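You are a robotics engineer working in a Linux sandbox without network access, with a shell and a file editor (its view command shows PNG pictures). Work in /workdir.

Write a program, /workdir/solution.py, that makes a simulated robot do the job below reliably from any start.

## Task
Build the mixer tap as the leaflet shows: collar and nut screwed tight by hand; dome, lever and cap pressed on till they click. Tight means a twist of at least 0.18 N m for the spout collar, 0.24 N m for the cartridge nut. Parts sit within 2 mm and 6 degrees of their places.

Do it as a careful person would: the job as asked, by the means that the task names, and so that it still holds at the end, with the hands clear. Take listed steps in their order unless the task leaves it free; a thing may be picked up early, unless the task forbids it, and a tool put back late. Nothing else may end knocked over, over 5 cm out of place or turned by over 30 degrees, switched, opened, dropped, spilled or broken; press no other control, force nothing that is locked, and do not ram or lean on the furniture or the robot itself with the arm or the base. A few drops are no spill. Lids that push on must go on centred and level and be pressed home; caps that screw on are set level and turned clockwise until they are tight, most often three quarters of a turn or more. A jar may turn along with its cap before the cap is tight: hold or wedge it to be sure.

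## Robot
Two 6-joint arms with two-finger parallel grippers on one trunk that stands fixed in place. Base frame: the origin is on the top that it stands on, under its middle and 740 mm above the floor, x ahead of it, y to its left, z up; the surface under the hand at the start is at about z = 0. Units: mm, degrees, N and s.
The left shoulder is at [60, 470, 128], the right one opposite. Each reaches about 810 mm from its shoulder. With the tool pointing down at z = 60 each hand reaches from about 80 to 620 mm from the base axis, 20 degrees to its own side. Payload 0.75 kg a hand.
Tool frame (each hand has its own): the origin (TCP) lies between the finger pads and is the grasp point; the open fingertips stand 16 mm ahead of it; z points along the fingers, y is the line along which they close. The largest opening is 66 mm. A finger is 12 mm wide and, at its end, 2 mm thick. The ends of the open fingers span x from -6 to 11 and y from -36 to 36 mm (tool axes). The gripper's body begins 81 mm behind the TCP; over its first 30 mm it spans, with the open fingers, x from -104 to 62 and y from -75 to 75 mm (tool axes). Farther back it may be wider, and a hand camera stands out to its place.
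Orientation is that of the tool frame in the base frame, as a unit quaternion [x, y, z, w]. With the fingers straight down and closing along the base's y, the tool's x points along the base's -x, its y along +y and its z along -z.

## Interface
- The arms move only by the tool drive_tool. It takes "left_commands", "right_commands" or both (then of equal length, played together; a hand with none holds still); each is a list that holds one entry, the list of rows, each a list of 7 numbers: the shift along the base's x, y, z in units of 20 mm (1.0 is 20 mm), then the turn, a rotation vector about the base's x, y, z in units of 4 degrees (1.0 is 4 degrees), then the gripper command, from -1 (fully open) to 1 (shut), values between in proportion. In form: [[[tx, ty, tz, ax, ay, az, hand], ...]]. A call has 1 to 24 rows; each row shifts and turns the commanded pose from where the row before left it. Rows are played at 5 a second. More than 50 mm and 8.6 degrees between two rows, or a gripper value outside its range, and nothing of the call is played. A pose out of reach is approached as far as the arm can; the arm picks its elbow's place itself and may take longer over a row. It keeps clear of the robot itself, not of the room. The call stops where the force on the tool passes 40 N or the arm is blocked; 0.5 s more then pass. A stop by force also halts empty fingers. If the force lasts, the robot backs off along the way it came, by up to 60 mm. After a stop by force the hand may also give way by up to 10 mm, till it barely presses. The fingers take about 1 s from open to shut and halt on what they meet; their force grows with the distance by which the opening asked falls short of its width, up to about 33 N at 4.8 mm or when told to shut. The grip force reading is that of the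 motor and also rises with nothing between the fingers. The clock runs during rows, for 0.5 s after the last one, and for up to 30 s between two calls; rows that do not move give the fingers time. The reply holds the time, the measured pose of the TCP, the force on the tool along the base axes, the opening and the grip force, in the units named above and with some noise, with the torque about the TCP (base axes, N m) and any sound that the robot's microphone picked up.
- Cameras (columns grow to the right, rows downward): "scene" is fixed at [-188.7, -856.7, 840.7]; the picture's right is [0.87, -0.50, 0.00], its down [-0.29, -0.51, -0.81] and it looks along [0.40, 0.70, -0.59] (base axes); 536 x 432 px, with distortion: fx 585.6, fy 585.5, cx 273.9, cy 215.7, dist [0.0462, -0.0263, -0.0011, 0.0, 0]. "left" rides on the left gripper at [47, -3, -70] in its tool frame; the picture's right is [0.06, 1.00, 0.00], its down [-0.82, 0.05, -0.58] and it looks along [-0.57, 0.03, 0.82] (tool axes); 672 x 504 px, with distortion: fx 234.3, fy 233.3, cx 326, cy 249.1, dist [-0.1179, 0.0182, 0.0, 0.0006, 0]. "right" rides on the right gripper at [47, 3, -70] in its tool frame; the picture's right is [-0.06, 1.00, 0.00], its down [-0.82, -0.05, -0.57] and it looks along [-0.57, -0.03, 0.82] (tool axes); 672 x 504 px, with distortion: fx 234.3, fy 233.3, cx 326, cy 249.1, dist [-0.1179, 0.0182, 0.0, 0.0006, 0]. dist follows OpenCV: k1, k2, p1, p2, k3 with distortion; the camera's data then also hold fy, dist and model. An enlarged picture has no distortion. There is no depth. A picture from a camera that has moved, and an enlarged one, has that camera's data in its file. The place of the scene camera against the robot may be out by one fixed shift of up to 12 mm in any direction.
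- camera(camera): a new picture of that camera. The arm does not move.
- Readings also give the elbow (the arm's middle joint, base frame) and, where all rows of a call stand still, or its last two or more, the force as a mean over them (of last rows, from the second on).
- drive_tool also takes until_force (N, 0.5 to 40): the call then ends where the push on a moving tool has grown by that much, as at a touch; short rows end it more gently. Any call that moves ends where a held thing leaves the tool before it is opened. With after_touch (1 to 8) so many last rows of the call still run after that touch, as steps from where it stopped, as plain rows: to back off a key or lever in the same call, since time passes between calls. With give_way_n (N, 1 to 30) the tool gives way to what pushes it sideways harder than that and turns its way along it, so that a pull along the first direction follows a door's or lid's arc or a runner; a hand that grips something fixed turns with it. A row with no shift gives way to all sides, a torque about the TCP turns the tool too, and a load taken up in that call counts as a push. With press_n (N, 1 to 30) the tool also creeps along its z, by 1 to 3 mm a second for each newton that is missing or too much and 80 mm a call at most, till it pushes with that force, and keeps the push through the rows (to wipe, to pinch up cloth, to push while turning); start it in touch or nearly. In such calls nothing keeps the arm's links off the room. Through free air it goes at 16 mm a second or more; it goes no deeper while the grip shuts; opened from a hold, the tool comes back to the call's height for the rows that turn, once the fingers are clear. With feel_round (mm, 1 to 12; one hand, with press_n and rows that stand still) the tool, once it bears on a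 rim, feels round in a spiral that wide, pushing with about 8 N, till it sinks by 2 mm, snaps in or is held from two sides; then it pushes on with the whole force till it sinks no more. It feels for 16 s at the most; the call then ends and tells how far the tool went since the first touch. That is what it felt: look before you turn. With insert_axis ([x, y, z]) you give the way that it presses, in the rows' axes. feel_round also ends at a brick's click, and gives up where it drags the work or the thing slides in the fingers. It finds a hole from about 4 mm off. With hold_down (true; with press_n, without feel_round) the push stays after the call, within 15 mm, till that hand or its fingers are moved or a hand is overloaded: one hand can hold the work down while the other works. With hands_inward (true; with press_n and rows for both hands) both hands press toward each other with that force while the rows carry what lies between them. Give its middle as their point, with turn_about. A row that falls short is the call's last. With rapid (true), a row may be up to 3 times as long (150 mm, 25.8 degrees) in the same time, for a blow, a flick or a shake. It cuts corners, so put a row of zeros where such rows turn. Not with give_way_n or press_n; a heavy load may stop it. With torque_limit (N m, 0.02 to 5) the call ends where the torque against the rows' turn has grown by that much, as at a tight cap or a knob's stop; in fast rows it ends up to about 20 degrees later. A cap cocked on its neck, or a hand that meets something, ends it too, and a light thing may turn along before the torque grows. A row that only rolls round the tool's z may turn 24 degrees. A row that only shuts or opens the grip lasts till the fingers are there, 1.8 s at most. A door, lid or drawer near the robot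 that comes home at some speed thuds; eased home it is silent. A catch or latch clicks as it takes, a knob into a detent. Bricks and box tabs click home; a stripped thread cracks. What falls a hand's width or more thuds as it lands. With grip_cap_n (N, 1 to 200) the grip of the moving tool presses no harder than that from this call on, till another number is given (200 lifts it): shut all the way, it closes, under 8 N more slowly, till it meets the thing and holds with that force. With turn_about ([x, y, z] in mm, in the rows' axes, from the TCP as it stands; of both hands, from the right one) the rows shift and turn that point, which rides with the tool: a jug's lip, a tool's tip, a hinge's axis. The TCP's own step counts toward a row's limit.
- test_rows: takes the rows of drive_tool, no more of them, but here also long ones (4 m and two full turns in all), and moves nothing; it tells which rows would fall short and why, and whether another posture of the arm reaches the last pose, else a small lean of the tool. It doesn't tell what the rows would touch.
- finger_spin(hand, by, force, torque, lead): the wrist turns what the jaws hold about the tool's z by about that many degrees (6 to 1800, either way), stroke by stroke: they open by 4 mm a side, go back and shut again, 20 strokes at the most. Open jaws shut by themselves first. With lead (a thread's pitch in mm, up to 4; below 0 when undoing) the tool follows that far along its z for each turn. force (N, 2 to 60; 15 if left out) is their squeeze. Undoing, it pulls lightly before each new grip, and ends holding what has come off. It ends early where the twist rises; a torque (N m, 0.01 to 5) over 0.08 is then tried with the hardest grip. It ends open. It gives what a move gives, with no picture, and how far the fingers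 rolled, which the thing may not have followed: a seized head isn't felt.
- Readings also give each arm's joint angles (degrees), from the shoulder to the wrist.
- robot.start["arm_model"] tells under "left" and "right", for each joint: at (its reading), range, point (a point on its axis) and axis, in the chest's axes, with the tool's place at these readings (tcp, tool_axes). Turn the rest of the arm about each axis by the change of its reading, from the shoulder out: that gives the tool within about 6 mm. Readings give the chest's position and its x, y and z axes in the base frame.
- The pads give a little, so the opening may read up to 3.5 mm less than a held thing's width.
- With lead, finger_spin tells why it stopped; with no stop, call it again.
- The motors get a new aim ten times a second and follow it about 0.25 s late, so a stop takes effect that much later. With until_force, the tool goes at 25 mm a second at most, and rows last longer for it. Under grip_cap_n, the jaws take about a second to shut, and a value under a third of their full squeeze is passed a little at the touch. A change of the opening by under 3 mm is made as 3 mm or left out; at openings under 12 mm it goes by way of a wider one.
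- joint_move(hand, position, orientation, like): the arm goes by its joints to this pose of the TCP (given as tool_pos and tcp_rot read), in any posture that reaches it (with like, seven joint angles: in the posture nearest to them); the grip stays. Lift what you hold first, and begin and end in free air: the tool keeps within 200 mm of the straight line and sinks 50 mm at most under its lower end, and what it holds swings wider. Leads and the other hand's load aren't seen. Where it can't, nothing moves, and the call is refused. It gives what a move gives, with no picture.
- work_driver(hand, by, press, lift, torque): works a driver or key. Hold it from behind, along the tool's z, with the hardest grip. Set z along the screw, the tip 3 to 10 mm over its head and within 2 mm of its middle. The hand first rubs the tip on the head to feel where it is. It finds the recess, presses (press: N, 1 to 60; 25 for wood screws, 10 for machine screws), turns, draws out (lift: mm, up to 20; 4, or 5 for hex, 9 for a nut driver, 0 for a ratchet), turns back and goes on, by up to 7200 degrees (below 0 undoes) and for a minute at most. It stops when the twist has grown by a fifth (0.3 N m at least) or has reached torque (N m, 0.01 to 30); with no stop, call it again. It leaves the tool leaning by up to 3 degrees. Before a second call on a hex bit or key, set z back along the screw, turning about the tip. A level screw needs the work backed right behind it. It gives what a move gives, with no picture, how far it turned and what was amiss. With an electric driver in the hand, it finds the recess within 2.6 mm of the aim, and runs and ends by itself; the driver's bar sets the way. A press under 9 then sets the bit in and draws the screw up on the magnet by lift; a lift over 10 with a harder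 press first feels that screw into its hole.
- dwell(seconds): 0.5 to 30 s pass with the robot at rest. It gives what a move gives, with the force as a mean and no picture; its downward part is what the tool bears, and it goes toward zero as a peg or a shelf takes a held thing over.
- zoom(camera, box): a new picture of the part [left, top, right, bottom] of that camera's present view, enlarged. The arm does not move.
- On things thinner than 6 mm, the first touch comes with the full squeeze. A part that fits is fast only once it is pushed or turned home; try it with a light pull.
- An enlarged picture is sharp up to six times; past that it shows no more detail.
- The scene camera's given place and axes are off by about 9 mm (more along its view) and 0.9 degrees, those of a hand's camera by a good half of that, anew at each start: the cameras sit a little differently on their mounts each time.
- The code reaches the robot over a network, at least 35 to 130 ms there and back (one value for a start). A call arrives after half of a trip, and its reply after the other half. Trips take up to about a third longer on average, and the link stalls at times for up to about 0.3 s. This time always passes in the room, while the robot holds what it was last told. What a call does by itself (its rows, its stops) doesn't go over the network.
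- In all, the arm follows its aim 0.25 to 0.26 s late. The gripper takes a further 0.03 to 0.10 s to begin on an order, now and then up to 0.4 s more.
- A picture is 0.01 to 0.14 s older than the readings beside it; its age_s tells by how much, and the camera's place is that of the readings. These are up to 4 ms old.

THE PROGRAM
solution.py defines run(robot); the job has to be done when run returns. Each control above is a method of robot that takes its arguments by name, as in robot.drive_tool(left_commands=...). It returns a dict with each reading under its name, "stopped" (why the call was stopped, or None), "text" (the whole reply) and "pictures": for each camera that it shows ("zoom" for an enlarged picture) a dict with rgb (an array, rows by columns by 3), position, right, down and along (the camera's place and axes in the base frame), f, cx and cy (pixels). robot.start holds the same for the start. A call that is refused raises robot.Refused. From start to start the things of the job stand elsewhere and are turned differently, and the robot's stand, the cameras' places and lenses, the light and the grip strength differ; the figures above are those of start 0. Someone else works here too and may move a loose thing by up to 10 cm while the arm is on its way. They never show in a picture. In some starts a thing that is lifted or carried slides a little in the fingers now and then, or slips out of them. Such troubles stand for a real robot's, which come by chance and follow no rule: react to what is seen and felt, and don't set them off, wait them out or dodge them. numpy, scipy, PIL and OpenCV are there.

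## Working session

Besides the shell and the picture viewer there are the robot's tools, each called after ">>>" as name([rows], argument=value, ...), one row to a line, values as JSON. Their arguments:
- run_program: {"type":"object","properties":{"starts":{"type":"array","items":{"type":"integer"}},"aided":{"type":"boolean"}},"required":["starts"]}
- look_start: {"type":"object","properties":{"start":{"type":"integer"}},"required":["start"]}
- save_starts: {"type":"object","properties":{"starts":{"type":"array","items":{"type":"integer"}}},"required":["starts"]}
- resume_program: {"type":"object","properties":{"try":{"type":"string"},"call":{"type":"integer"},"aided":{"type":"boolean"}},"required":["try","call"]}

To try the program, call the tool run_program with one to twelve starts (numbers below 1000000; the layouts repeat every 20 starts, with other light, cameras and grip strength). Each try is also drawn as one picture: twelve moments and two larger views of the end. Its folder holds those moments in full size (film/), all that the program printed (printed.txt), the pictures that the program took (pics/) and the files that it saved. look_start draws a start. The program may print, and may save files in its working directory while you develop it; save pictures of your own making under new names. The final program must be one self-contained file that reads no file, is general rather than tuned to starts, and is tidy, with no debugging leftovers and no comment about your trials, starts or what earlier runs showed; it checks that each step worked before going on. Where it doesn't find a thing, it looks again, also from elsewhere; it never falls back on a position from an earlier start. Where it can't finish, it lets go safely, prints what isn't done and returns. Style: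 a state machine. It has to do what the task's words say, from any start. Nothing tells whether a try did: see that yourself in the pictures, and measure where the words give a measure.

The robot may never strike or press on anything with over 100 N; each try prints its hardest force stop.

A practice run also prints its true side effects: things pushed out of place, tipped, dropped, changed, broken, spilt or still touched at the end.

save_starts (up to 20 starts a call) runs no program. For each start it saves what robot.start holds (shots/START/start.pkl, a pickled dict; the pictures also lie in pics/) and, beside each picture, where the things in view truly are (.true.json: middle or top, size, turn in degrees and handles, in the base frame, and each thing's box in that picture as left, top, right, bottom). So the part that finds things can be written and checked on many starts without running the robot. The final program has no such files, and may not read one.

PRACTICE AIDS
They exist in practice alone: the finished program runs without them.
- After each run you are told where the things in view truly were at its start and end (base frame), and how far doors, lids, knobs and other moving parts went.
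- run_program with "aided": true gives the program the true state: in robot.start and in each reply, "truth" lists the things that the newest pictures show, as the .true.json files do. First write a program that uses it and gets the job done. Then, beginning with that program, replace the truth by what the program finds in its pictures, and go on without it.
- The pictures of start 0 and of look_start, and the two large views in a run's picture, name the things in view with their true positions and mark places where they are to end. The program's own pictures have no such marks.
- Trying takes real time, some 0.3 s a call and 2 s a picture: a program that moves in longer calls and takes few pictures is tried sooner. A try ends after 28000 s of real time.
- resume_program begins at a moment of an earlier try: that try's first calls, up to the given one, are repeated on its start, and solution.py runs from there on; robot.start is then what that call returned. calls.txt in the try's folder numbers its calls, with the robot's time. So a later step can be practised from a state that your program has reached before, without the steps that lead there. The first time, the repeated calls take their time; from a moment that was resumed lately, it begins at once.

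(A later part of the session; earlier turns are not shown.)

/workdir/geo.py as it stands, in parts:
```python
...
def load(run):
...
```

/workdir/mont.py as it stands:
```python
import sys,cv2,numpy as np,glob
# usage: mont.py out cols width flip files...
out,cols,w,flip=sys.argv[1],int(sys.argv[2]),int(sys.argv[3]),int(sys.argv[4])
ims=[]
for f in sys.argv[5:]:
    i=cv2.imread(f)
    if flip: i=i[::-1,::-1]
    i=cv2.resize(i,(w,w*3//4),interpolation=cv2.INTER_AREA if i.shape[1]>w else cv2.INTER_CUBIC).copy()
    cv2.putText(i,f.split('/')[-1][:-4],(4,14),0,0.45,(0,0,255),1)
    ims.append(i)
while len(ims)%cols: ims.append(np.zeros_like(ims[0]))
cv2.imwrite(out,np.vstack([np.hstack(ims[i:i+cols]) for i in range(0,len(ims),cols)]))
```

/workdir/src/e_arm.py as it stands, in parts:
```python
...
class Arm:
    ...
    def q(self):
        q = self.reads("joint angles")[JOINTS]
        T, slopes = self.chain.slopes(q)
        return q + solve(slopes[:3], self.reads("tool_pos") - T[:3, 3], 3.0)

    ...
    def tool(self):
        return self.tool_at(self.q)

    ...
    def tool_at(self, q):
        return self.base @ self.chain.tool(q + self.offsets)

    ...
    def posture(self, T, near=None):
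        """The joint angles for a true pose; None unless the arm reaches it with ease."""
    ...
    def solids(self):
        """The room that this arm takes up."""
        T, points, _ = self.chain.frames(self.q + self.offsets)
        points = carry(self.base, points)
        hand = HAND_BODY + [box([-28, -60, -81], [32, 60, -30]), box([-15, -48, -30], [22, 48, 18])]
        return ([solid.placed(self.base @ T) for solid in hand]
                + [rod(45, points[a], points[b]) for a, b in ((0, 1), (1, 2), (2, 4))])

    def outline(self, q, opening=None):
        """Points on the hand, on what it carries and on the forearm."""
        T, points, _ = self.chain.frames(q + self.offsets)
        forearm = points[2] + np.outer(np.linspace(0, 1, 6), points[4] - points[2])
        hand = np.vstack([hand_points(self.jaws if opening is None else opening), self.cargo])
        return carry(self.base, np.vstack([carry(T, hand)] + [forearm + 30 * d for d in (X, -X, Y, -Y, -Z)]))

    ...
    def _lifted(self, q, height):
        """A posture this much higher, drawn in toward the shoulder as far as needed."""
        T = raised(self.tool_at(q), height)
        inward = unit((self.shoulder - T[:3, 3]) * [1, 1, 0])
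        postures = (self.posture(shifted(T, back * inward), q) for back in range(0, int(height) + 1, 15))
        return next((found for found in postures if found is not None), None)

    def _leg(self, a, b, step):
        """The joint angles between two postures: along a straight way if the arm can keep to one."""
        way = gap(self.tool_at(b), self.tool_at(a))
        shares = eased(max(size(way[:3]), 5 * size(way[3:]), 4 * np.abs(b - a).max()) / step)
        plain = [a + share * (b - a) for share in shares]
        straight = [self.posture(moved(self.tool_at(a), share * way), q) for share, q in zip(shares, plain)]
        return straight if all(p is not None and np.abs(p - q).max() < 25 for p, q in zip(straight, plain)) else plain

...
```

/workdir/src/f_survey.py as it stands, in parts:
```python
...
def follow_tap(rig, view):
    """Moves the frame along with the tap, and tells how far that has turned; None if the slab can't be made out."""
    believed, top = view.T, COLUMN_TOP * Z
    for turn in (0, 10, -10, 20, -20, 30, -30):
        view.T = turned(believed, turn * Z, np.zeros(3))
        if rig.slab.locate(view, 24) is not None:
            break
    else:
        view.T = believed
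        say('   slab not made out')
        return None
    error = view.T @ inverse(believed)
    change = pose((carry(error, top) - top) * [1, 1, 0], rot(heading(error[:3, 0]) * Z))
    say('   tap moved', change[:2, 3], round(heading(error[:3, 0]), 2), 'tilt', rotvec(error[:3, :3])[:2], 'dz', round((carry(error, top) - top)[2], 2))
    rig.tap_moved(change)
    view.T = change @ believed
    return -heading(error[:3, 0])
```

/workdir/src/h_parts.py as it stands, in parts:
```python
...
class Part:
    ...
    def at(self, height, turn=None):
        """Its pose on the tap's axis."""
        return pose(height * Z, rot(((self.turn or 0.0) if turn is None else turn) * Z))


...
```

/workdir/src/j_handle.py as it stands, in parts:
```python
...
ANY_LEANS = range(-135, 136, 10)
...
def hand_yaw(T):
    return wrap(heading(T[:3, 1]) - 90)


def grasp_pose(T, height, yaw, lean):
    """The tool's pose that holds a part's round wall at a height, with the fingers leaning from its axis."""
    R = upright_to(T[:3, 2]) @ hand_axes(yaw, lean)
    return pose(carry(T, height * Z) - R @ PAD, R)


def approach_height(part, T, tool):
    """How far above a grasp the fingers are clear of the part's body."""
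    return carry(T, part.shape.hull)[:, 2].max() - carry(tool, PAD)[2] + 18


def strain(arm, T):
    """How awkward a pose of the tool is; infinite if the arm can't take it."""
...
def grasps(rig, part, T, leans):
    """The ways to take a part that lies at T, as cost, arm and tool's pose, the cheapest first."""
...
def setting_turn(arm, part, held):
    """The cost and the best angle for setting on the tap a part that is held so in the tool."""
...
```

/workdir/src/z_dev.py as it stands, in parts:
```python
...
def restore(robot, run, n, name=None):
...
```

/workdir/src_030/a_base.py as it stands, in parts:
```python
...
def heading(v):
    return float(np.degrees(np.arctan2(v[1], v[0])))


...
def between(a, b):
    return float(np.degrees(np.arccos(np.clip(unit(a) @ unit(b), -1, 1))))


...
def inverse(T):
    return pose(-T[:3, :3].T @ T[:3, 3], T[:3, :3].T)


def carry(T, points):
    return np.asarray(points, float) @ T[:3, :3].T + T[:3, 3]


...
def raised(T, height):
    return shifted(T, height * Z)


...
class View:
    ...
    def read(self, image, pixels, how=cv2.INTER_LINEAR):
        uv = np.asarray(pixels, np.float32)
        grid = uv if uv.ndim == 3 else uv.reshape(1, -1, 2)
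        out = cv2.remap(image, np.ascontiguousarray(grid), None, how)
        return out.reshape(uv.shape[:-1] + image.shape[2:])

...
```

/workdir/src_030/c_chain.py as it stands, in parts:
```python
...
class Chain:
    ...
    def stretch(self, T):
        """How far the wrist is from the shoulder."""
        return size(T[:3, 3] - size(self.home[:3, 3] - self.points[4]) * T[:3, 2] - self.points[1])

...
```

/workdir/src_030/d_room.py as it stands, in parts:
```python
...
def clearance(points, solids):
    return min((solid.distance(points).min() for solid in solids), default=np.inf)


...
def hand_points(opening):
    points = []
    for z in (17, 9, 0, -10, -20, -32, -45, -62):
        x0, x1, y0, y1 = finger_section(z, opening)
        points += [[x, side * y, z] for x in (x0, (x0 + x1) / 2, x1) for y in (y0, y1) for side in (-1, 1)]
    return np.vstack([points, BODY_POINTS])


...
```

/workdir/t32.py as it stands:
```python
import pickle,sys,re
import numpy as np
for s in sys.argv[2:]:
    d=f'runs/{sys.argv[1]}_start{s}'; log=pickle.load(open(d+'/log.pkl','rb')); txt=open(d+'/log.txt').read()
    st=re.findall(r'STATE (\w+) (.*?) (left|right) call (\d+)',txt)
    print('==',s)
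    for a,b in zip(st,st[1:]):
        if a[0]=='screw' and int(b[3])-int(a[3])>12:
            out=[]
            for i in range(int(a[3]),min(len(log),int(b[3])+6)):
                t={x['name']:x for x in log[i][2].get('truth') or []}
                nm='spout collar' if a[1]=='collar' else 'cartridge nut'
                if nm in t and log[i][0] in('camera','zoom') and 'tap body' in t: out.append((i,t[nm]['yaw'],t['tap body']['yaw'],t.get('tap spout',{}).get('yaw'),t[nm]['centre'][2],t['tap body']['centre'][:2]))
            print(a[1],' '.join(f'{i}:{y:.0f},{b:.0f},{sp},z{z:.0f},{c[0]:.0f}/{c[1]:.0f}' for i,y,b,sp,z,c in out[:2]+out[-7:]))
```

```bash
cd /workdir && python t32.py 030 2 3 5 7 11 | cut -c1-330; for s in 2 3 5 7 11; do echo == $s; awk '/STATE screw collar/{f=1} f{print} /STATE (inspect|recover)/{if(f)exit}' runs/030_start$s/log.txt | grep "turned\|tighten" | sed -e 's/F \[[^]]*\]//; s/turned \([^ ]*\) \[[^]]*\]/T\1/; s/tighten [0-9]* /t/; s/M \[ *[^ ]* *[^ ]* *\([^ ]*\) *\]/\1/; s/J6.*//' | tr -s ' ' | tr '\n' ',' | cut -c1-500; echo; done
```

```text
== 2
collar 258:82,-90,-90.0,z160,369/-14 261:82,-90,-90.0,z160,369/-14 300:-12,-90,-90.0,z157,368/-17 306:-127,-90,-91.0,z156,368/-18 311:118,-90,-92.0,z156,369/-17 316:17,-154,-156.0,z156,359/-15 324:-92,97,94.0,z156,370/-10 333:-92,97,94.0,z156,369/-12 334:-92,97,94.0,z156,369/-12
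== 3
collar 205:-86,-90,-90.0,z160,370/-65 212:158,-90,-90.0,z160,370/-65 243:-63,-90,-90.0,z157,369/-67 249:-178,-91,-91.0,z157,369/-67 255:66,-91,-91.0,z156,369/-68 261:-49,-91,-93.0,z156,368/-69 269:-81,-91,-94.0,z156,368/-69 270:-81,-91,-94.0,z156,368/-69 272:-81,-91,-94.0,z156,368/-69
== 5
collar 220:-125,-90,-90.0,z160,369/-66 226:119,-90,-90.0,z160,369/-66 259:-102,-91,-91.0,z157,367/-70 265:141,-91,-91.0,z157,367/-71 271:25,-91,-92.0,z156,366/-71 277:-90,-92,-94.0,z156,366/-72 295:-120,-92,-95.0,z156,366/-72 296:-120,-92,-95.0,z156,366/-72 298:-120,-92,-95.0,z156,366/-72
== 7
collar 199:124,-90,-90.0,z160,370/-15 202:124,-90,-90.0,z160,370/-15 268:-154,-93,-93.0,z158,365/-18 273:90,-94,-94.0,z157,365/-18 279:-25,-95,-95.0,z157,365/-18 284:-142,-96,-97.0,z156,364/-18 289:104,-118,-121.0,z156,357/-12 301:73,-140,-143.0,z156,379/13 309:76,-137,-140.0,z156,395/31
== 11
collar 193:132,-90,-90.0,z160,369/-14 196:132,-90,-90.0,z160,369/-14 232:158,-90,-90.0,z157,368/-16 238:43,-90,-90.0,z157,368/-16 244:-73,-90,-91.0,z156,368/-17 250:171,-90,-93.0,z156,368/-17 261:139,-90,-94.0,z156,367/-18 262:139,-90,-94.0,z156,367/-18 264:139,-90,-94.0,z156,367/-18
== 2
 T-116.0 0.08, T-115.7 0.12, T-115.4 0.1, T-115.6 0.11, T-115.8 0.12, T-115.5 0.09, T-115.0 0.09, T-115.5 0.12, T-114.8 0.13, T-111.6 0.69, T-112.6 0.68, T-1.0 -0.16, t-0.0 0.31 , t-0.5 0.57 , t-2.3 0.6 ,

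== 3
 T-115.9 0.11, T-115.7 0.07, T-115.9 0.11, T-115.8 0.11, T-116.0 0.1, T-116.0 0.14, T-115.5 0.07, T-115.9 0.08, T-116.0 0.11, T-29.9 -0.35, t-0.2 0.33 , t-1.6 0.35 ,

== 5
 T-116.1 0.05, T-115.6 0.06, T-116.0 0.04, T-116.2 0.08, T-116.2 0.07, T-116.2 0.08, T-116.4 0.08, T-115.9 0.08, T-115.9 0.12, T-15.0 -0.18, t-0.7 0.19 , t-2.3 0.18 , t-4.2 0.22 , t-6.2 0.23 , t-7.6 0.27 , t-9.9 0.32 , t-12.1 0.31 , t-13.7 0.34 , t-15.8 0.2 , t-17.9 0.32 , t-19.9 0.33 , t-21.2 0.34 ,

== 7
 T-115.3 0.07, T-4.2 -0.06, t-0.7 0.1 , t-2.2 0.09 , t-5.1 0.1 , t-6.6 0.08 , t-9.1 0.07 , t-11.1 0.09 , t-13.0 0.07 , T-115.8 0.09, T-115.3 0.04, T-115.9 0.05, T-33.2 -0.06, t-1.3 0.06 , t-3.1 0.07 , t-5.2 0.05 , t-7.8 0.07 , t-9.9 0.04 , t-11.9 0.08 , t-14.0 0.07 , T-115.9 0.1, T-116.1 0.12, T-115.7 0.05, T-116.0 0.08, T-113.7 0.36, T-66.5 -0.03, t-2.0 0. , t-3.9 0. , t-6.1 0.01 , t-8.0 -0.01 , t-10.1 -0.01 , t-12.2 0.03 , t-13.9 0.01 ,

== 11
 T-116.0 0.07, T-115.5 0.11, T-115.7 0.09, T-115.8 0.07, T-115.7 0.08, T-115.5 0.1, T-115.4 0.08, T-115.3 0.1, T-115.5 0.11, T-23.1 -0.25, t-0.8 0.31 , t-2.5 0.34 , t-5.0 0.31 , t-6.3 0.36 , t-8.6 0.34 ,
```

```bash
cd /workdir && cat > t35.py <<'E'
import pickle,sys,re,glob
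for d in sorted(glob.glob(f'runs/{sys.argv[1]}_start*')):
    log=pickle.load(open(d+'/log.pkl','rb')); txt=open(d+'/log.txt').read()
    st=re.findall(r'STATE (\w+) (.*?) (left|right) call (\d+)',txt); out=[]
    for a,b in zip(st,st[1:]):
        if a[0]=='screw':
            nm='spout collar' if a[1]=='collar' else 'cartridge nut'; ys=[]
            for i in range(int(a[3])-3,min(len(log),int(b[3])+5)):
                t={x['name']:x for x in log[i][2].get('truth') or []}
                if nm in t and log[i][0] in('camera','zoom') and 'tap body' in t:
                    rings=[x['yaw'] for x in log[i][2]['truth'] if x['name']=='slide ring' and x['centre'][2]>120]
                    ys.append((t[nm]['yaw']-t['tap body']['yaw'],(t.get('tap spout',{}).get('yaw',0)-t['tap body']['yaw']),rings[0]-t['tap body']['yaw'] if rings else 0))
            tot=sum(((p[0]-q[0])+60)%360-60 for p,q in zip(ys,ys[1:]))
            out.append(f"{a[1]} total {tot:.0f}"+(f" spout {[round((y[1]+180)%360-180) for y in ys[-4:]]} ring {[round((y[2]-ys[0][2]+180)%360-180) for y in ys[-4:]]}" if a[1]=='collar' else ''))
    print(d[-3:],' | '.join(out))
E
python t35.py 031
```

```text
100 collar total 1079 spout [-1, -3, -4, -4] ring [-21, -23, -43, -43] | nut total 1085
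102 collar total 1078 spout [1, -2, -3, -3] ring [-14, -18, -19, -19] | nut total 1086
104 collar total 1074 spout [-1, -2, -4, -4] ring [-44, -45, -46, -46] | nut total 1088
105 
107 collar total 1077 spout [0, -2, -4, -4] ring [-37, -39, -40, -40] | nut total 1087
108 collar total 1073 spout [-1, -2, -3, -3] ring [-38, -39, -40, -40] | nut total 1088
110 collar total 1079 spout [-1, -3, -4, -4] ring [-34, -35, -37, -37] | nut total 1086
111 collar total 1078 spout [2, 0, -4, -4] ring [-1, -17, -46, -46] | nut total 1087
112 collar total 1075 spout [0, -2, -4, -4] ring [-21, -23, -25, -25] | nut total 1087
113 collar total 1074 spout [0, -2, -3, -3] ring [-19, -21, -22, -22] | nut total 1102
117 collar total 1080 spout [2, -1, -3, -3] ring [-9, -17, -19, -19]
119 collar total 1077 spout [0, -2, -3, -3] ring [-15, -17, -19, -19] | nut total 1087
```

```bash
cd /workdir && for s in 100 107; do echo == $s; awk '/STATE screw nut/{f=1} f{print} /STATE (choose|recover)/{if(f)exit}' runs/031_start$s/log.txt | grep "tap moved\|closed\|turned -[0-9][0-9]\+\.\|turned -[0-9][0-9][0-9]" | sed -e 's/tilt.*//; s/wound [0-9]*//' | tr -s ' ' | paste -sd' ' | sed 's/ tap moved/\n/g' | cut -c1-190; done
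```

```text
== 100

 [0.5 0.35] -0.03   closed [ 0.08 0.2 176.3 ] [-4.7 -5.5 0.6] 40.0  turned -116.3 [ 0.52 -1.78 175.69] F [-1.4 -1.8 -0.2] M [ 0.31 -0.14 0.08] 
 [0.45 0.87] 0.04   closed [ -0.47 0.64 176.63] [-5.9 -4.9 0.3] 40.0  turned -115.7 [ 0.05 -3.08 176.24] F [-1.2 -3.6 -0.1] M [0.05 0.05 0.11] 
 [1.49 2.27] 0.52   closed [ -0.11 0.13 172.53] [-0.4 0.5 -0.3] 40.0  turned -115.9 [ -0.17 -2.74 172.08] F [-2.2 -4. -0.4] M [0.09 0.08 0.07] 
 [1.38 2.17] 0.2   closed [ 0.2 1.12 172.36] [1.3 2.5 5.8] 39.7  turned -115.2 [ 0.7 -2.31 172.2 ] F [ 0.2 -1.5 0.1] M [-0.03 -0.25 0.1 ] 
 [0.63 1.81] 0.16   closed [ 0.5 -1.5 175.29] [ 0.7 0.9 -0.6] 39.7  turned -115.8 [ -1.97 -1.96 175.29] F [ 0.3 -2.4 0.3] M [ 0.21 -0.04 0.09] 
 [1.13 1.53] 0.18   closed [ 0.32 -0.73 170.93] [3.9 4.6 1.2] 40.0  turned -115.2 [ -0.95 -2.24 170.53] F [ 1.1 -0.8 -1.2] M [-0.12 -0.17 0.11] 
 [0.93 1.38] 0.22   closed [ 0.1 -0.67 170.55] [ 1.5 0.7 -0.9] 40.0  turned -116.3 [ -0.53 -2.26 170.12] F [ 0.2 -3.6 -0.3] M [0.23 0.03 0.07] 
 [1.02 1.52] 0.22   closed [ -0.24 0.93 173.04] [-1.5 -2.3 5.9] 40.0  turned -116.1 [ 0.76 -2.65 172.64] F [-0.4 -2.3 -0.3] M [ 0.31 -0.03 0.08] 
 [0.97 2. ] 0.34   closed [ 0.03 -0.72 170.84] [ 1. 0.1 -0.9] 40.0  turned -115.4 [ -0.68 -1.86 170.61] F [ 0.2 -2.4 -0.3] M [ 0. -0.13 0.05] 
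 [0.86 0.86] 0.13   closed [ 0.13 0.16 172.24] [-3.6 -4.1 0.4] 40.0 
 [0.34 0.7 ] 0.01 
== 107

 [0.4 0.56] 0.29   closed [ -0.04 -0.54 181.43] [-2.8 -2.2 0.1] 39.9  turned -115.8 [ -0.3 0.28 180.75] F [-3.6 -9.3 3. ] M [ 0.15 -0.02 0.05] 
 [-0.03 0.04] 0.02   closed [ -0.28 0.91 174.02] [-1.3 -2.3 1.5] 39.9  turned -116.3 [ 1.12 0.45 173.19] F [-4.6 -9.2 0.2] M [ 0.41 -0.04 0.08] 
 [-0.27 -0.25] -0.02   closed [ -0.34 0.7 175.27] [ 0.1 -0.7 4.8] 39.5  turned -116.4 [ 0.9 0.85 174.58] F [-4.6 -9.5 1.1] M [ 0.47 -0.05 0.06] 
 [-0.55 -0.74] -0.03   closed [ -0.36 -0.43 174.61] [-5.5 -5.7 -1.6] 39.5  turned -115.8 [ 0.71 1.96 173.99] F [-3.8 -7.8 -0.2] M [ 0.2 -0.13 0.07] 
 [-1.17 -1.48] -0.14   closed [ -0.42 -0.74 174.54] [-3. -3.2 -0.7] 39.9  turned -116.1 [ -0.39 1.61 174.11] F [ -4.5 -10.7 0.1] M [0.23 0.06 0.05] 
 [-0.53 -1.6 ] 0.01   closed [ -0.07 -0.7 173.9 ] [-1.7 -3.2 0. ] 40.2  turned -116.3 [ 0.52 1.7 173.28] F [-5.2 -9.8 0.1] M [ 0.37 -0.09 0.03] 
 [-1.13 -1.49] -0.1   closed [ -0.39 -0.21 173.29] [-2.9 -4. -0.2] 40.2  turned -115.9 [ 0.81 1.85 173.08] F [-5.5 -9.9 -1.5] M [0.21 0.1 0.1 ] 
 [-1.04 -1.93] -0.07   closed [ -0.04 -0.74 172.81] [0. 0.3 3.4] 39.9  turned -115.8 [ 0.75 2.14 172.26] F [-5. -9. -0.6] M [0.03 0.06 0.06] 
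 [-1.67 -2.07] -0.4   closed [ -0.52 -0.92 172.86] [-3. -4.3 0. ] 39.5  turned -116.8 [ 1.09 2.57 172.41] F [ -6.4 -12.1 0.5] M [0.48 0.04 0.07] 
 [-2. -2.54] -0.39   closed [ -0.35 -0.02 171.29] [-1.4 -3. 3.8] 39.5 
 [-1.31 -2.48] -0.13 
```

```bash
cd /workdir && awk '/STATE examine dome/{f=1} f{print} /STATE recover dome/{if(++n>=2)exit}' runs/031_start104/log.txt | grep -v " miss" | cut -c1-170; tail -22 runs/031_start104/log.txt | grep -v " miss\|sink" | cut -c1-150; echo; awk '/STATE examine cartridge/{f=1} f{print} /STATE recover cartridge/{if(++n>=1)exit}' runs/031_start117/log.txt | grep -v " miss" | cut -c1-170; ls runs/031_start117/film | head -20
```

```text
STATE examine dome right call 496 t 1022.4 real 4424
   examined 0.64 111 [-0.32  1.02 -1.18 -1.48  1.32 -0.  ]
   part [142.53  10.4   10.82] tilt 2.0 yaw 0.3 truth d [-0.8 -1.7  1.2] tilt 0 yaw 168.0 open 65.9
STATE grasp dome right call 498 t 1028.0 real 4436
   plan left yaw -27 lean 30 pad [-0.04 -0.04 11.2 ]
   refit dome 0.61 116 [-0.31  0.03  1.68  2.05 -0.23 -0.04]
   at part [ 0.24 -0.34 -0.37  0.37  0.1   0.19] [ 0.9 -0.7  1.5]
   refit dome 0.6 97 [ 0.33  0.43  0.21  0.   -0.63 -0.01]
   part [141.79  11.24  28.97] tilt 0.8 yaw 0.4 truth d [ 0.1 -1.1 -1. ] tilt 0 yaw 168.0 open 50.4
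STATE bring dome left call 511 t 1055.7 real 4486
   setting 0.1 -29
SETBACK dome bring the left arm finds no free way
STATE recover dome left call 511 t 1055.7 real 4487
   refit dome 0.59 98 [ 0.28 -0.18  0.91 -0.09 -0.09 -0.  ]
   part [142.07  11.06  29.88] tilt 0.7 yaw 0.4 truth d [-0.2 -1.   0.1] tilt 0 yaw 168.0 open 50.4
STATE bring dome left call 512 t 1055.7 real 4491
   setting 0.1 -29
SETBACK dome bring the left arm finds no free way
STATE recover dome left call 512 t 1055.7 real 4493
   part [143.6    9.76  39.23] tilt 0.4 yaw 0.4 truth d [-0.6 -1.8 -0.2] tilt 1 yaw 168.0 open 50.4
STATE bring dome left call 528 t 1055.7 real 4606
   setting 0.0 -29
SETBACK dome bring the left arm finds no free way
STATE recover dome left call 528 t 1055.7 real 4608
   refit dome 0.55 99 [ 0.06 -0.02  0.16 -0.02 -0.01  0.  ]
   part [143.66   9.74  39.39] tilt 0.4 yaw 0.4 truth d [-0.7 -1.8 -0.4] tilt 1 yaw 168.0 open 50.4
STATE bring dome left call 529 t 1055.7 real 4613
   setting 0.0 -29
SETBACK dome bring the left arm finds no free way
STATE recover dome left call 529 t 1055.7 real 4615
   refit dome 0.56 99 [ 0.01  0.03  0.36  0.1  -0.09  0.  ]
   part [143.67   9.77  39.75] tilt 0.3 yaw 0.4 truth d [-0.7 -1.8 -0.8] tilt 1 yaw 168.0 open 50.4
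STATE bring dome left call 530 t 1055.7 real 4621
   setting 0.0 -29
SETBACK dome bring the left arm finds no free way
STATE recover dome left call 530 t 1055.7 real 4623
   refit dome 0.55 98 [ 0.29  0.01  0.11 -0.15  0.05  0.  ]
   part [143.96   9.78  39.86] tilt 0.4 yaw 0.4 truth d [-1.  -1.9 -0.9] tilt 1 yaw 168.0 open 50.4
STATE give_up dome left call 531 t 1055.7 real 4629
real 4654 cpu 265

STATE examine cartridge right call 642 t 1070.8 real 4683
   examined 0.71 121 [-3.05  2.51 -5.57 -0.87 -8.83 -4.51]
    key 0 0.0 next 0.0
   part [ 208.28 -143.61   18.43] tilt 91.1 yaw -165.0 truth d [-0.1 -0.9  0.6] tilt 90 yaw 84.0 open 65.7
STATE grasp cartridge right call 644 t 1078.1 real 4693
SETBACK cartridge grasp no hand can take it as it lies
STATE recover cartridge right call 644 t 1078.1 real 4699
00_0s.png
01_51s.png
02_80s.png
03_134s.png
04_232s.png
05_298s.png
06_420s.png
07_518s.png
08_716s.png
09_988s.png
10_1101s.png
11_1271s.png
```

```bash
cd /workdir && for s in 102 112; do echo == $s; awk '/STATE examine lever/{f=1} f{print} /STATE press lever/{exit}' runs/031_start$s/log.txt | grep "part\|hover\|SETB\|plan\|sink\|down" | tr -s ' ' | cut -c1-120 | head -60; done
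```

```text
== 102
 part [ 122.97 -260.84 12.47] tilt 3.6 yaw 0.9 truth d [-1.3 0.7 0.6] tilt 3 yaw 0.0 open 66.1
 plan right yaw 10 lean 34 pad [ 0. 0. 14.]
 at part [ 0.51 0.66 -0.46 -0.3 0.13 0.03] [-1.3 -0.2 1.6]
SETBACK lever grasp the right arm can't reach along its way
 part [ 124.2 -260.81 12.15] tilt 3.9 yaw 0.5 truth d [-2.4 -0.5 2.1] tilt 3 yaw 0.0 open 36.8
 part [ 0.49 0.09 210.9 ] tilt 0.6 yaw -0.4 truth d [-1. -0.1 2.4] tilt 2 yaw -1.0 open 36.8
 hover [ 0.24 -0.29 202.94] [1.5 4.6 0.8]
 sink [ 0.96 -0.54 197.25] 0 [4.3 6.5 3.8]
 sink [ 1.15 -0.57 197.19] 2.9 [3.9 8.6 2.8]
 sink [ 1.17 -0.54 197.09] 5.8 [3.6 6.9 3.5]
 sink [ 1.2 -0.6 197.09] 8.8 [4.7 8.2 6. ]
 part [ 1.13 -0.05 197.9 ] tilt 0.9 yaw -0.3 truth d [-1.4 -0.9 1.9] tilt 1 yaw 0.0 open 36.8
SETBACK lever insert it has caught at the rim
 part [ -0.74 -0.99 209.85] tilt 0.7 yaw -0.3 truth d [-1.7 0.1 2.7] tilt 2 yaw 0.0 open 36.8
 part [ -1.25 0.74 209.87] tilt 0.5 yaw 0.3 truth d [-1.4 -0.5 2.2] tilt 2 yaw 0.0 open 36.8
 hover [ -1.34 -0.99 202.48] [2.9 6. 0.5]
 sink [ -1.96 -1.72 200.09] 1.6 [2.6 6.6 1.9]
 sink [ -0.78 -1.78 199.6 ] 4.1 [2.3 5.5 0.4]
 sink [ -0.06 -1.04 198.93] 6.4 [2.5 6.8 4.2]
 part [ 0.44 -1.02 198.83] tilt 0.9 yaw -0.1 truth d [-1.8 -0.7 1.9] tilt 1 yaw 0.0 open 36.8
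SETBACK lever insert it has caught at the rim
 part [ -0.75 -0.83 207.92] tilt 0.7 yaw 0.1 truth d [-1.7 -0.9 2.5] tilt 2 yaw 0.0 open 36.8
 part [ -0.25 -1.26 209.97] tilt 0.3 yaw 0.0 truth d [-1.3 -0.6 2.4] tilt 2 yaw 0.0 open 36.8
 hover [ -0.49 -0.29 202.65] [2.2 7. 1.1]
 sink [ 0.03 -0.31 199.65] 1.1 [2.2 7.5 1.8]
 sink [ 1.31 -0.42 198.01] 2.4 [2.3 6.9 1.4]
 sink [ 1.59 -0.29 197.81] 5.2 [2.9 6.4 2.4]
 sink [ 1.75 -0.26 197.78] 8.2 [3.8 7.2 4.5]
 part [ 1.42 -0.14 197.78] tilt 0.5 yaw -0.3 truth d [-1.9 -0.9 2.7] tilt 2 yaw 0.0 open 36.8
SETBACK lever insert it has caught at the rim
 part [ -0.66 -1.32 207.67] tilt 0.7 yaw -0.1 truth d [-2. -0.6 2.4] tilt 2 yaw 0.0 open 36.8
 part [ -1.36 -0.75 208.57] tilt 0.5 yaw 0.3 truth d [-1.3 -1.1 2.5] tilt 2 yaw 1.0 open 36.8
SETBACK lever insert the hand does not settle over the tap
 part [ 1.56 -2.1 208.17] tilt 1.2 yaw -0.1 truth d [-1.3 -0.2 2.7] tilt 3 yaw 0.0 open 36.8
 part [ 0.94 1.9 210.34] tilt 1.0 yaw 0.1 truth d [-0.7 -0.6 2.6] tilt 2 yaw 0.0 open 36.8
 hover [ -1.08 -1.23 202.72] [2.3 5.6 0.1]
 sink [ -1.02 -1.68 199.88] 1.3 [2.8 7. 0.6]
 sink [ -0.7 -1.85 199.46] 3.9 [3.5 7.7 1.3]
 sink [ -0.33 -1.27 198.93] 6.3 [2.2 7.1 2.5]
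 sink [ -0.11 -1.04 198.64] 9.0 [3.2 6.8 3.6]
 part [ 0.83 -1.29 198.39] tilt 1.3 yaw -0.1 truth d [-2.1 -0.4 2.5] tilt 2 yaw 0.0 open 36.8
SETBACK lever insert it has caught at the rim
 part [ -0.48 -1.34 208.79] tilt 1.2 yaw -0.2 truth d [-0.9 -0.4 2.8] tilt 2 yaw 0.0 open 36.8
 part [ -0.68 -0.74 208.46] tilt 0.6 yaw 0.0 truth d [-1. -1.2 2.6] tilt 2 yaw 0.0 open 36.8
 hover [ -0.73 0.3 201.74] [1.8 5.6 1. ]
 sink [ 0.11 0.54 198.61] 0.5 [1.5 4.9 1.6]
 sink [ 0.99 -0.64 192.27] 0 [3.2 7.3 0.2]
 part [ 1.11 -0.49 192.11] tilt 0.5 yaw -0.1 truth d [-1.8 -0.6 2. ] tilt 2 yaw 0.0 open 36.8
 sink [ 1.27 -0.33 202.27] 0.5 [3.3 7.5 1.5]
 sink [ 1.26 -0.5 199.29] 0.5 [ 3.9 7.5 -0.1]
 sink [ 1.15 -0.26 198.46] 2.7 [4. 6.4 1. ]
 sink [ 1.17 -0.33 198.1 ] 5.3 [3.9 5.8 3.5]
 down [ 1.16 -0.26 184.1 ] 0.3 [3.9 5.8 3.5]
== 112
 part [ 117.84 -266.27 12.03] tilt 3.6 yaw 0.8 truth d [-2.1 0. 1. ] tilt 3 yaw 0.0 open 66.0
 plan right yaw 40 lean 23 pad [-0. 0. 14.]
 at part [ 0.32 0.28 -0.65 -0.23 -0.13 -0.02] [-0.8 -0.6 1.2]
 part [ 116.82 -266.37 40.87] tilt 3.0 yaw 4.4 truth d [-2.6 -0.8 1.5] tilt 2 yaw 5.0 open 36.8
 part [ -1.13 -0.19 213.98] tilt 0.4 yaw 0.4 truth d [-1.4 0.6 1.3] tilt 1 yaw 0.0 open 36.8
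 hover [ -0.4 0.16 203.75] [3.7 6.8 2.2]
 sink [ -0.55 -0.39 199.07] 0 [4.4 6.8 0.6]
 sink [ -0.05 -0.38 198.44] 2.4 [4.6 8.1 1.6]
 sink [ -0.1 -0.32 198.38] 5.3 [5.2 7.8 3.4]
 sink [ 0.03 -0.22 198.33] 8.3 [3.8 5.8 5.3]
 part [ -0.06 -0.82 198.04] tilt 0.3 yaw -0.1 truth d [-1.4 0.8 1.4] tilt 1 yaw -1.0 open 36.8
SETBACK lever insert it has caught at the rim
 part [ -1.02 1.57 212.25] tilt 1.0 yaw 0.3 truth d [-1.4 0. 1.4] tilt 1 yaw 0.0 open 36.8
 part [ 0.08 -0.28 212.48] tilt 0.1 yaw 0.1 truth d [-1.6 0.3 1.9] tilt 1 yaw -1.0 open 36.8
 hover [ -0.93 -0.29 202.84] [3.9 7.7 0.7]
 sink [ -0.79 -0.95 199.08] 0.4 [3.5 6.6 1.9]
 sink [ -0.39 -0.67 198.62] 3.0 [4.9 7.3 2. ]
 sink [ -0.2 -0.49 198.24] 5.6 [4.1 6.6 2.5]
 sink [ -0.17 -0.54 198.1 ] 8.4 [4.4 7.8 4.1]
 part [ -0.29 -0.44 198.1 ] tilt 1.0 yaw -0.0 truth d [-1.1 0.8 1.6] tilt 0 yaw -1.0 open 36.8
SETBACK lever insert it has caught at the rim
 part [ -0.02 -0.45 212.42] tilt 1.5 yaw -0.2 truth d [-0.3 0.8 1.4] tilt 0 yaw -1.0 open 36.8
 part [ -1.24 0.65 213.23] tilt 0.2 yaw -0.1 truth d [-0.2 0.4 1.3] tilt 1 yaw -1.0 open 36.8
 hover [ -0.92 -0.05 202.84] [ 2.2 4.4 -0.7]
 sink [ -0.18 -0.51 201.2 ] 2.5 [3.4 5.5 1.4]
 sink [ -0.23 -0.26 195.84] 0.5 [4.6 6. 1.5]
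 sink [ -0.38 -0.13 192.54] 0.2 [4.4 7.3 1.7]
 part [ -0.29 -0.54 192.59] tilt 1.0 yaw 0.4 truth d [-0.4 0.6 1.5] tilt 1 yaw 0.0 open 36.8
 sink [ -0.06 -0.58 202.9 ] 0.9 [4.3 6.4 0.9]
 sink [ -0.25 -0.54 200.13] 1.1 [4.2 7.2 0.5]
 sink [ -0.02 -0.62 198.31] 2.3 [4.1 6.7 1.6]
 sink [ 0. -0.65 198.29] 5.2 [ 2.5 4.6 -1.7]
 down [ -0.06 -0.73 184.29] 0.5 [ 2.5 4.6 -1.7]
```

```bash
cd /workdir && cat dv.py && cat > ofl.py <<'E'
"""dev: offline job from a checkpoint: job,state=load(run, call, name)"""
import os,sys,glob
os.chdir('/tmp')
for f in sorted(glob.glob('/workdir/src/*.py')): exec(compile(open(f).read(),f,'exec'))
os.chdir('/workdir'); say=print
class Stub:
    class Refused(Exception): pass
    start={}; log=[]
def load(run,n,name=None):
    return restore(Stub(),run,n,name)
E
cat > t36.py <<'E'
exec(open('ofl.py').read())
job,st=load('031_start104',511,'bring'); arm,part,rig=job.arm,job.part,job.rig
cost,turn=setting_turn(arm,part,arm.held); goal=arm.posture(part.at(part.clear+14,turn)@inverse(arm.held))
print(arm.q,goal,arm.tool[:3,3],arm.tool_at(goal)[:3,3],arm.chain.stretch(arm.chain.tool(arm.q)),arm.chain.stretch(arm.chain.tool(goal)))
for level in (130,180,230,280,330):
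    c=arm._lifted(arm.q,level-arm.tool[2,3]); print(level,None if c is None else arm.tool_at(c)[:3,3])
    if c is not None:
        for a,b in ((arm.q,c),(c,goal)):
            print('  ',{k:round(min(clearance(arm.outline(q),v) for q in arm._leg(a,b,16)),1) for k,v in rig.solids.items() if v and min(clearance(arm.outline(q),v) for q in arm._leg(a,b,16))<14})
job,st=load('031_start117',644,'grasp'); part,rig=job.part,job.rig
print(part.T, rig.solids['leaflet'][0].T, rig.solids['leaflet'][0].half, [a.shoulder for a in rig.arms])
g=grasps(rig,part,part.T,ANY_LEANS); print(len(g)); 
for c,a,t in g[:8]: print(round(c,1),a.hand,hand_yaw(t),between(t[:3,2],-Z))
E
export OMP_NUM_THREADS=1; python t36.py; python mont.py v/m.png 2 700 0 runs/031_start117/film/11_1271s.png $(ls runs/031_start117/pics/*.png | tail -1) >/dev/null 2>&1; ls runs/031_start117/pics | tail -3
```

```text
"""dev: loads src modules into this namespace, and runs' pictures"""
import glob, pickle, json, time, sys, os
say=lambda *a:None
for _f in sorted(glob.glob('/workdir/src/[a-y]_*.py')):
    exec(compile(open(_f).read(),_f,'exec'),globals())
np.set_printoptions(precision=2,suppress=True,linewidth=170)
def camT(p): return pose(p['position'],squared_up(np.c_[p['right'],p['down'],p['along']]))
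def loadrun(run,origin=None):
    run=glob.glob(f'/workdir/runs/{run}*')[0] if not os.path.isdir(f'/workdir/runs/{run}') else f'/workdir/runs/{run}'
    log=pickle.load(open(f'{run}/log.pkl','rb')); out=[]; last=None
    files={k:sorted(glob.glob(f'{run}/pics/*_{k}.png')) for k in ('left','right','scene','zoom')}
    if origin is None:
        t=[t for t in log[0][2].get('truth',[]) if t['name']=='tap body']
        origin=np.array([*t[0]['centre'][:2],0.]) if t else np.array([370,-15,0.])
    for i,(n,kw,r) in enumerate(log):
        if 'left_tool_pos' in r: last=r
        for k,p in r['pictures'].items():
            f=files[k].pop(0); p=dict(p); p['rgb']=cv2.imread(f)[:,:,::-1].copy()
            v=View(p,shifted(camT(p),-origin)); v.T0=v.T.copy(); v.reading=last; v.cam=kw.get('camera',k); v.kind=k; v.i=i; v.file=f; v.truth=r.get('truth'); out.append(v)
    return log,out,origin
def save(name,rgb): cv2.imwrite(f'/workdir/v/{name}.png',np.ascontiguousarray(np.clip(rgb,0,255).astype(np.uint8)[...,::-1]) if rgb.ndim==3 else np.clip(rgb,0,255).astype(np.uint8))
def tile(ims,cols):
    ims=list(ims); h=max(i.shape[0] for i in ims); w=max(i.shape[1] for i in ims)
    ims=[np.pad(i,((0,h-i.shape[0]),(0,w-i.shape[1]))+((0,0),)*(i.ndim-2)) for i in ims]
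    while len(ims)%cols: ims.append(np.zeros_like(ims[0]))
    return np.vstack([np.hstack(ims[i:i+cols]) for i in range(0,len(ims),cols)])
def loadviews(run):
    d=glob.glob(f'/workdir/runs/{run}*')[0]
    log=pickle.load(open(d+'/log.pkl','rb')); S=pickle.load(open(d+'/state.pkl','rb'))
    files=sorted(f for f in glob.glob(d+'/pics/*.png'))
    pics=[(i,k,p) for i,(n,kw,r) in enumerate(log) for k,p in r['pictures'].items()]
    out={}
    for kind in ('left','right','scene','zoom'):
        fs=[f for f in files if f.endswith(f'_{kind}.png')]; ps=[x for x in pics if x[1]==kind]
        for f,(i,k,p) in zip(fs[::-1],ps[::-1]):
            s=S['views'].get(i)
            if not s: continue
            p=dict(p); p['rgb']=cv2.imread(f)[:,:,::-1].copy(); v=View(p,s['T']); v.tool=s['tool']; v.q=s['q']; v.hand=s['hand']; v.i=i; v.opening=s['opening']
            v.free=clear_of_fingers(v,s['tool'],s['opening'],1.0); v.n=int(os.path.basename(f)[:3]); out[v.n]=v
    return log,dict(sorted(out.items())),S
def overlay(v,shape,T,screens=(),scale=1.0,im=None,col=(0,255,0)):
    im=(cv2.resize(v.rgb,None,fx=scale,fy=scale,interpolation=cv2.INTER_CUBIC) if im is None else im).copy()
    P,N=visible_edges(shape,T,v,screens)
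    if len(P):
        for p in (v.pixels(P)+.5)*scale-.5: cv2.circle(im,(int(p[0]*16),int(p[1]*16)),14,col,-1,cv2.LINE_AA,4)
    return im
def heat(views,T,rs,zs):
    H=np.zeros((len(zs),len(rs)))
    for v in views:
        g=cv2.GaussianBlur(v.tones,(0,0),0.8); gx=cv2.Sobel(g,-1,1,0)/8; gy=cv2.Sobel(g,-1,0,1)/8
        a=np.radians(np.arange(0,360,4.))
        for i,z in enumerate(zs):
            f=lambda a:v.pixels(carry(T,np.stack([rs[:,None]*np.cos(a),rs[:,None]*np.sin(a),np.full((len(rs),len(a)),z)],-1)))
            u=f(a).astype(np.float32); t=unit(f(a+1e-3)-f(a))
            G=np.linalg.norm(cv2.remap(gx,u[...,0],u[...,1],1)*t[...,1:]-cv2.remap(gy,u[...,0],u[...,1],1)*t[...,:1],axis=-1)
            H[i]+=(G/(G+0.04)).mean(1)
    return H/len(views)
def peaks(H,rs,zs,n=10):
    from scipy.ndimage import maximum_filter
    P=np.argwhere(H==maximum_filter(H,5)); P=sorted(P,key=lambda p:-H[tuple(p)])[:n]
    return sorted([(round(float(rs[j]),1),round(float(zs[i]),1),round(float(H[i,j]),2)) for i,j in P],key=lambda p:-p[1])
def tilt(T): return between(T[:3,2],Z)
[47.89 47.69 54.18 -8.4  50.69 25.1 ] [55.34 22.61 62.3   5.75 65.15 -2.96] [139.92  12.76  52.43] [ -0.98   2.58 237.92] 563.7776871728519 546.6615242610038
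130 [139.92  12.76 130.  ]
   {'column': np.float64(8.3), 'cartridge': np.float64(13.3), 'nut': np.float64(10.2), 'spout': np.float64(9.0), 'upper slide ring': np.float64(5.5), 'collar': np.float64(4.7)}
   {'column': np.float64(12.9), 'cartridge': np.float64(-1.8), 'nut': np.float64(5.5), 'collar': np.float64(12.4)}
180 [119.03  34.29 180.  ]
   {'column': np.float64(5.2), 'cartridge': np.float64(7.6), 'nut': np.float64(4.7), 'spout': np.float64(7.8), 'upper slide ring': np.float64(4.7), 'collar': np.float64(2.1)}
   {'cartridge': np.float64(0.4)}
230 [108.58  45.06 230.  ]
   {'column': np.float64(5.6), 'cartridge': np.float64(7.0), 'nut': np.float64(5.6), 'spout': np.float64(7.5), 'upper slide ring': np.float64(4.6), 'collar': np.float64(2.0)}
   {'cartridge': np.float64(11.5)}
280 [ 87.69  66.59 280.  ]
   {'column': np.float64(4.8), 'cartridge': np.float64(5.4), 'nut': np.float64(2.7), 'spout': np.float64(7.3), 'upper slide ring': np.float64(4.6), 'collar': np.float64(1.7)}
   {}
330 [ 56.36  98.88 330.  ]
   {'column': np.float64(3.1), 'cartridge': np.float64(2.7), 'nut': np.float64(2.2), 'spout': np.float64(7.1), 'upper slide ring': np.float64(4.5), 'collar': np.float64(-0.5)}
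   {}
[[  -0.02    0.09    1.    208.28]
 [  -0.01    1.     -0.09 -143.61]
 [  -1.     -0.01   -0.02   18.43]
 [   0.      0.      0.      1.  ]] [[  0.81  -0.07   0.59 379.96]
 [  0.06   1.     0.04 106.01]
 [ -0.59   0.     0.81  83.34]
 [  0.     0.     0.     1.  ]] [ 75.   219.71 177.5 ] [array([-296.22,  531.59,  129.77]), array([-309.06, -406.66,  127.83])]
0
744_zoom.png
748_zoom.json
748_zoom.png
```

View /workdir/v/m.png

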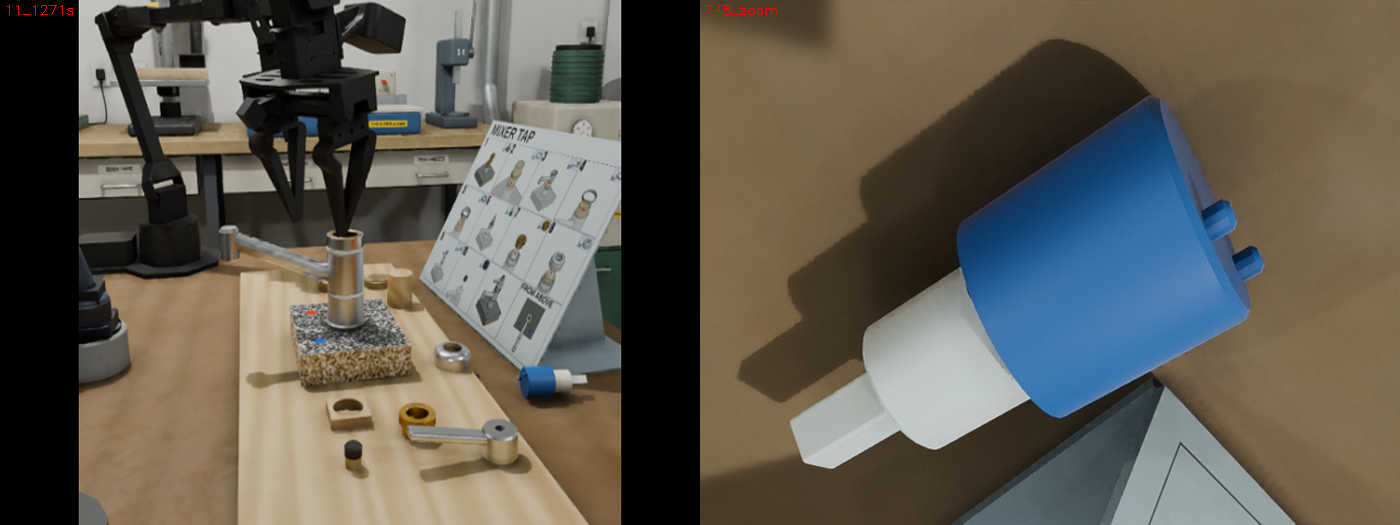

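```bash
cd /workdir && cat > t37.py <<'E'
exec(open('ofl.py').read())
job,st=load('031_start117',644,'grasp'); part,rig=job.part,job.rig; T=part.T; arm=rig.arms[1]
print('part to leaflet',clearance(carry(T,part.shape.skin),rig.solids['leaflet']))
for grip,op in ((60,40),(50,40),(46,36),(24,47),(14,47)):
    best=[]
    for lean in ANY_LEANS:
        for yaw in heading(T[:3,2])+np.arange(0,360,15):
            tool=grasp_pose(T,grip,yaw,lean)
            if tool[2,2]>-0.5: continue
            above=approach_height(part,T,tool)
            c=lambda k:min(clearance(carry(raised(tool,s*above),hand_points(op)),k) for s in (0,.5,1))
            g=c(rig.solids['table']); own=c(part.solids(T))
            if g<-3 or own<0: continue
            st=strain(arm,tool); s2=strain(arm,raised(tool,max(above,part.lift)+15))
            best.append((round(c(rig.solids['leaflet']),1),round(own,1),round(g,1),round(st,1),round(s2,1),round(hand_yaw(tool)),round(between(tool[:3,2],-Z))))
    print(grip,len(best),[tuple(map(float,b)) for b in sorted([b for b in best if b[3]<np.inf],reverse=True)[:5]])
E
export OMP_NUM_THREADS=1; python t37.py; sed -n 54,75p src/i_search.py; python - <<'E'
import json,glob
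for s in (17,7,5,8):
    f=glob.glob(f'/workdir/shots/{s}/pics/*scene*.true.json')[0]; d=json.load(open(f)); d=d if isinstance(d,list) else list(d.values())[0]
    print(s,[(t['name'][-9:],t['centre'],t['size'],t['yaw']) for t in d if 'leaflet' in t['name'] or 'tap cartr' in t['name']])
E
```

```text
part to leaflet 7.074691596000845
60 63 [(0.7, 1.7, 5.5, 3.6, 4.2, 175.0, 20.0), (0.7, 1.6, 5.4, 1.2, 2.1, -5.0, 20.0), (0.3, 1.4, 5.0, 2.8, 2.6, 175.0, 28.0), (0.3, 1.3, 4.8, 0.3, 0.3, -5.0, 28.0), (-0.0, 1.2, 4.7, 3.5, 2.9, 175.0, 37.0)]
50 63 [(1.4, 1.2, 4.9, 3.6, 2.9, 175.0, 37.0), (1.2, 1.6, 5.7, 3.2, 3.6, 175.0, 20.0), (1.2, 1.3, 5.2, 2.9, 2.6, 175.0, 28.0), (1.2, 1.0, 4.7, 1.7, 0.9, -5.0, 37.0), (1.1, 1.6, 5.6, 0.7, 1.3, -5.0, 20.0)]
46 33 [(3.2, 0.1, 6.3, 3.0, 3.4, 175.0, 20.0), (1.7, 0.7, 11.0, 2.5, 2.9, 175.0, 24.0), (1.6, 0.7, 10.8, 0.5, 1.0, -5.0, 24.0), (1.5, 0.6, 10.5, 0.7, 0.5, -5.0, 34.0), (1.5, 0.5, 10.7, 2.3, 2.2, 175.0, 34.0)]
24 71 [(17.7, 0.2, -0.1, 2.3, inf, -6.0, 31.0), (17.5, 0.2, 0.1, 0.4, 0.6, -6.0, 30.0), (17.4, 0.2, -0.1, 5.1, inf, 174.0, 31.0), (17.2, 0.2, 0.1, 3.8, 3.7, 174.0, 30.0), (14.4, 4.0, 4.3, 2.1, 1.2, -5.0, 37.0)]
14 71 [(25.8, 0.2, 0.1, 1.5, 2.2, -6.0, 31.0), (25.6, 0.2, 0.3, 0.3, 0.4, -6.0, 30.0), (25.5, 0.2, 0.1, 4.5, 4.9, 174.0, 31.0), (25.3, 0.2, 0.3, 3.8, 3.6, 174.0, 30.0), (22.5, 3.9, 4.5, 2.3, 1.3, -5.0, 37.0)]
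def find_leaflet(views):
    """The room that the leaflet's stand takes up, found by the straight foot of its grey face; None if it isn't seen."""
    grid = level_grid(BOARD_HALF[0], 380, -480, 480, 0, 2.0)
    pixels = [view.pixels(grid) for view in views]
    shown = np.array([view.shows(where) for view, where in zip(views, pixels)])
    grey = (np.array([np.abs(warmth(view, where)) < 0.2 for view, where in zip(views, pixels)]) & shown).sum(0)
    grey = cv2.morphologyEx(np.uint8(grey > 0.5 * shown.sum(0)), cv2.MORPH_CLOSE, np.ones((3, 3)))
    count, labels, stats, _ = cv2.connectedComponentsWithStats(cv2.morphologyEx(grey, cv2.MORPH_OPEN, np.ones((21, 21))))
    if count < 2:
        return None
    face = labels == 1 + stats[1:, cv2.CC_STAT_AREA].argmax()
    columns = np.flatnonzero(face.any(0))
    foot = grid[face.argmax(0)[columns], columns]
    slope, offset = theilslopes(foot[:, 0], foot[:, 1])[:2]
    ends = foot[np.abs(foot[:, 0] - slope * foot[:, 1] - offset) < 8][[0, -1], 1]
    place = np.array([offset + slope * ends.mean() - 2, ends.mean(), 0])
    half = (ends[1] - ends[0]) / 2 * np.hypot(1, slope) + 4
    stand = pose(place, rot(-np.degrees(np.arctan(slope)) * Z) @ rot(LEAFLET_LEAN * Y))
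    return box([0, -half, -20], [150, half, 335]).placed(stand)


class Search:Traceback (most recent call last):
  File "<stdin>", line 4, in <module>
TypeError: 'float' object is not iterable
```

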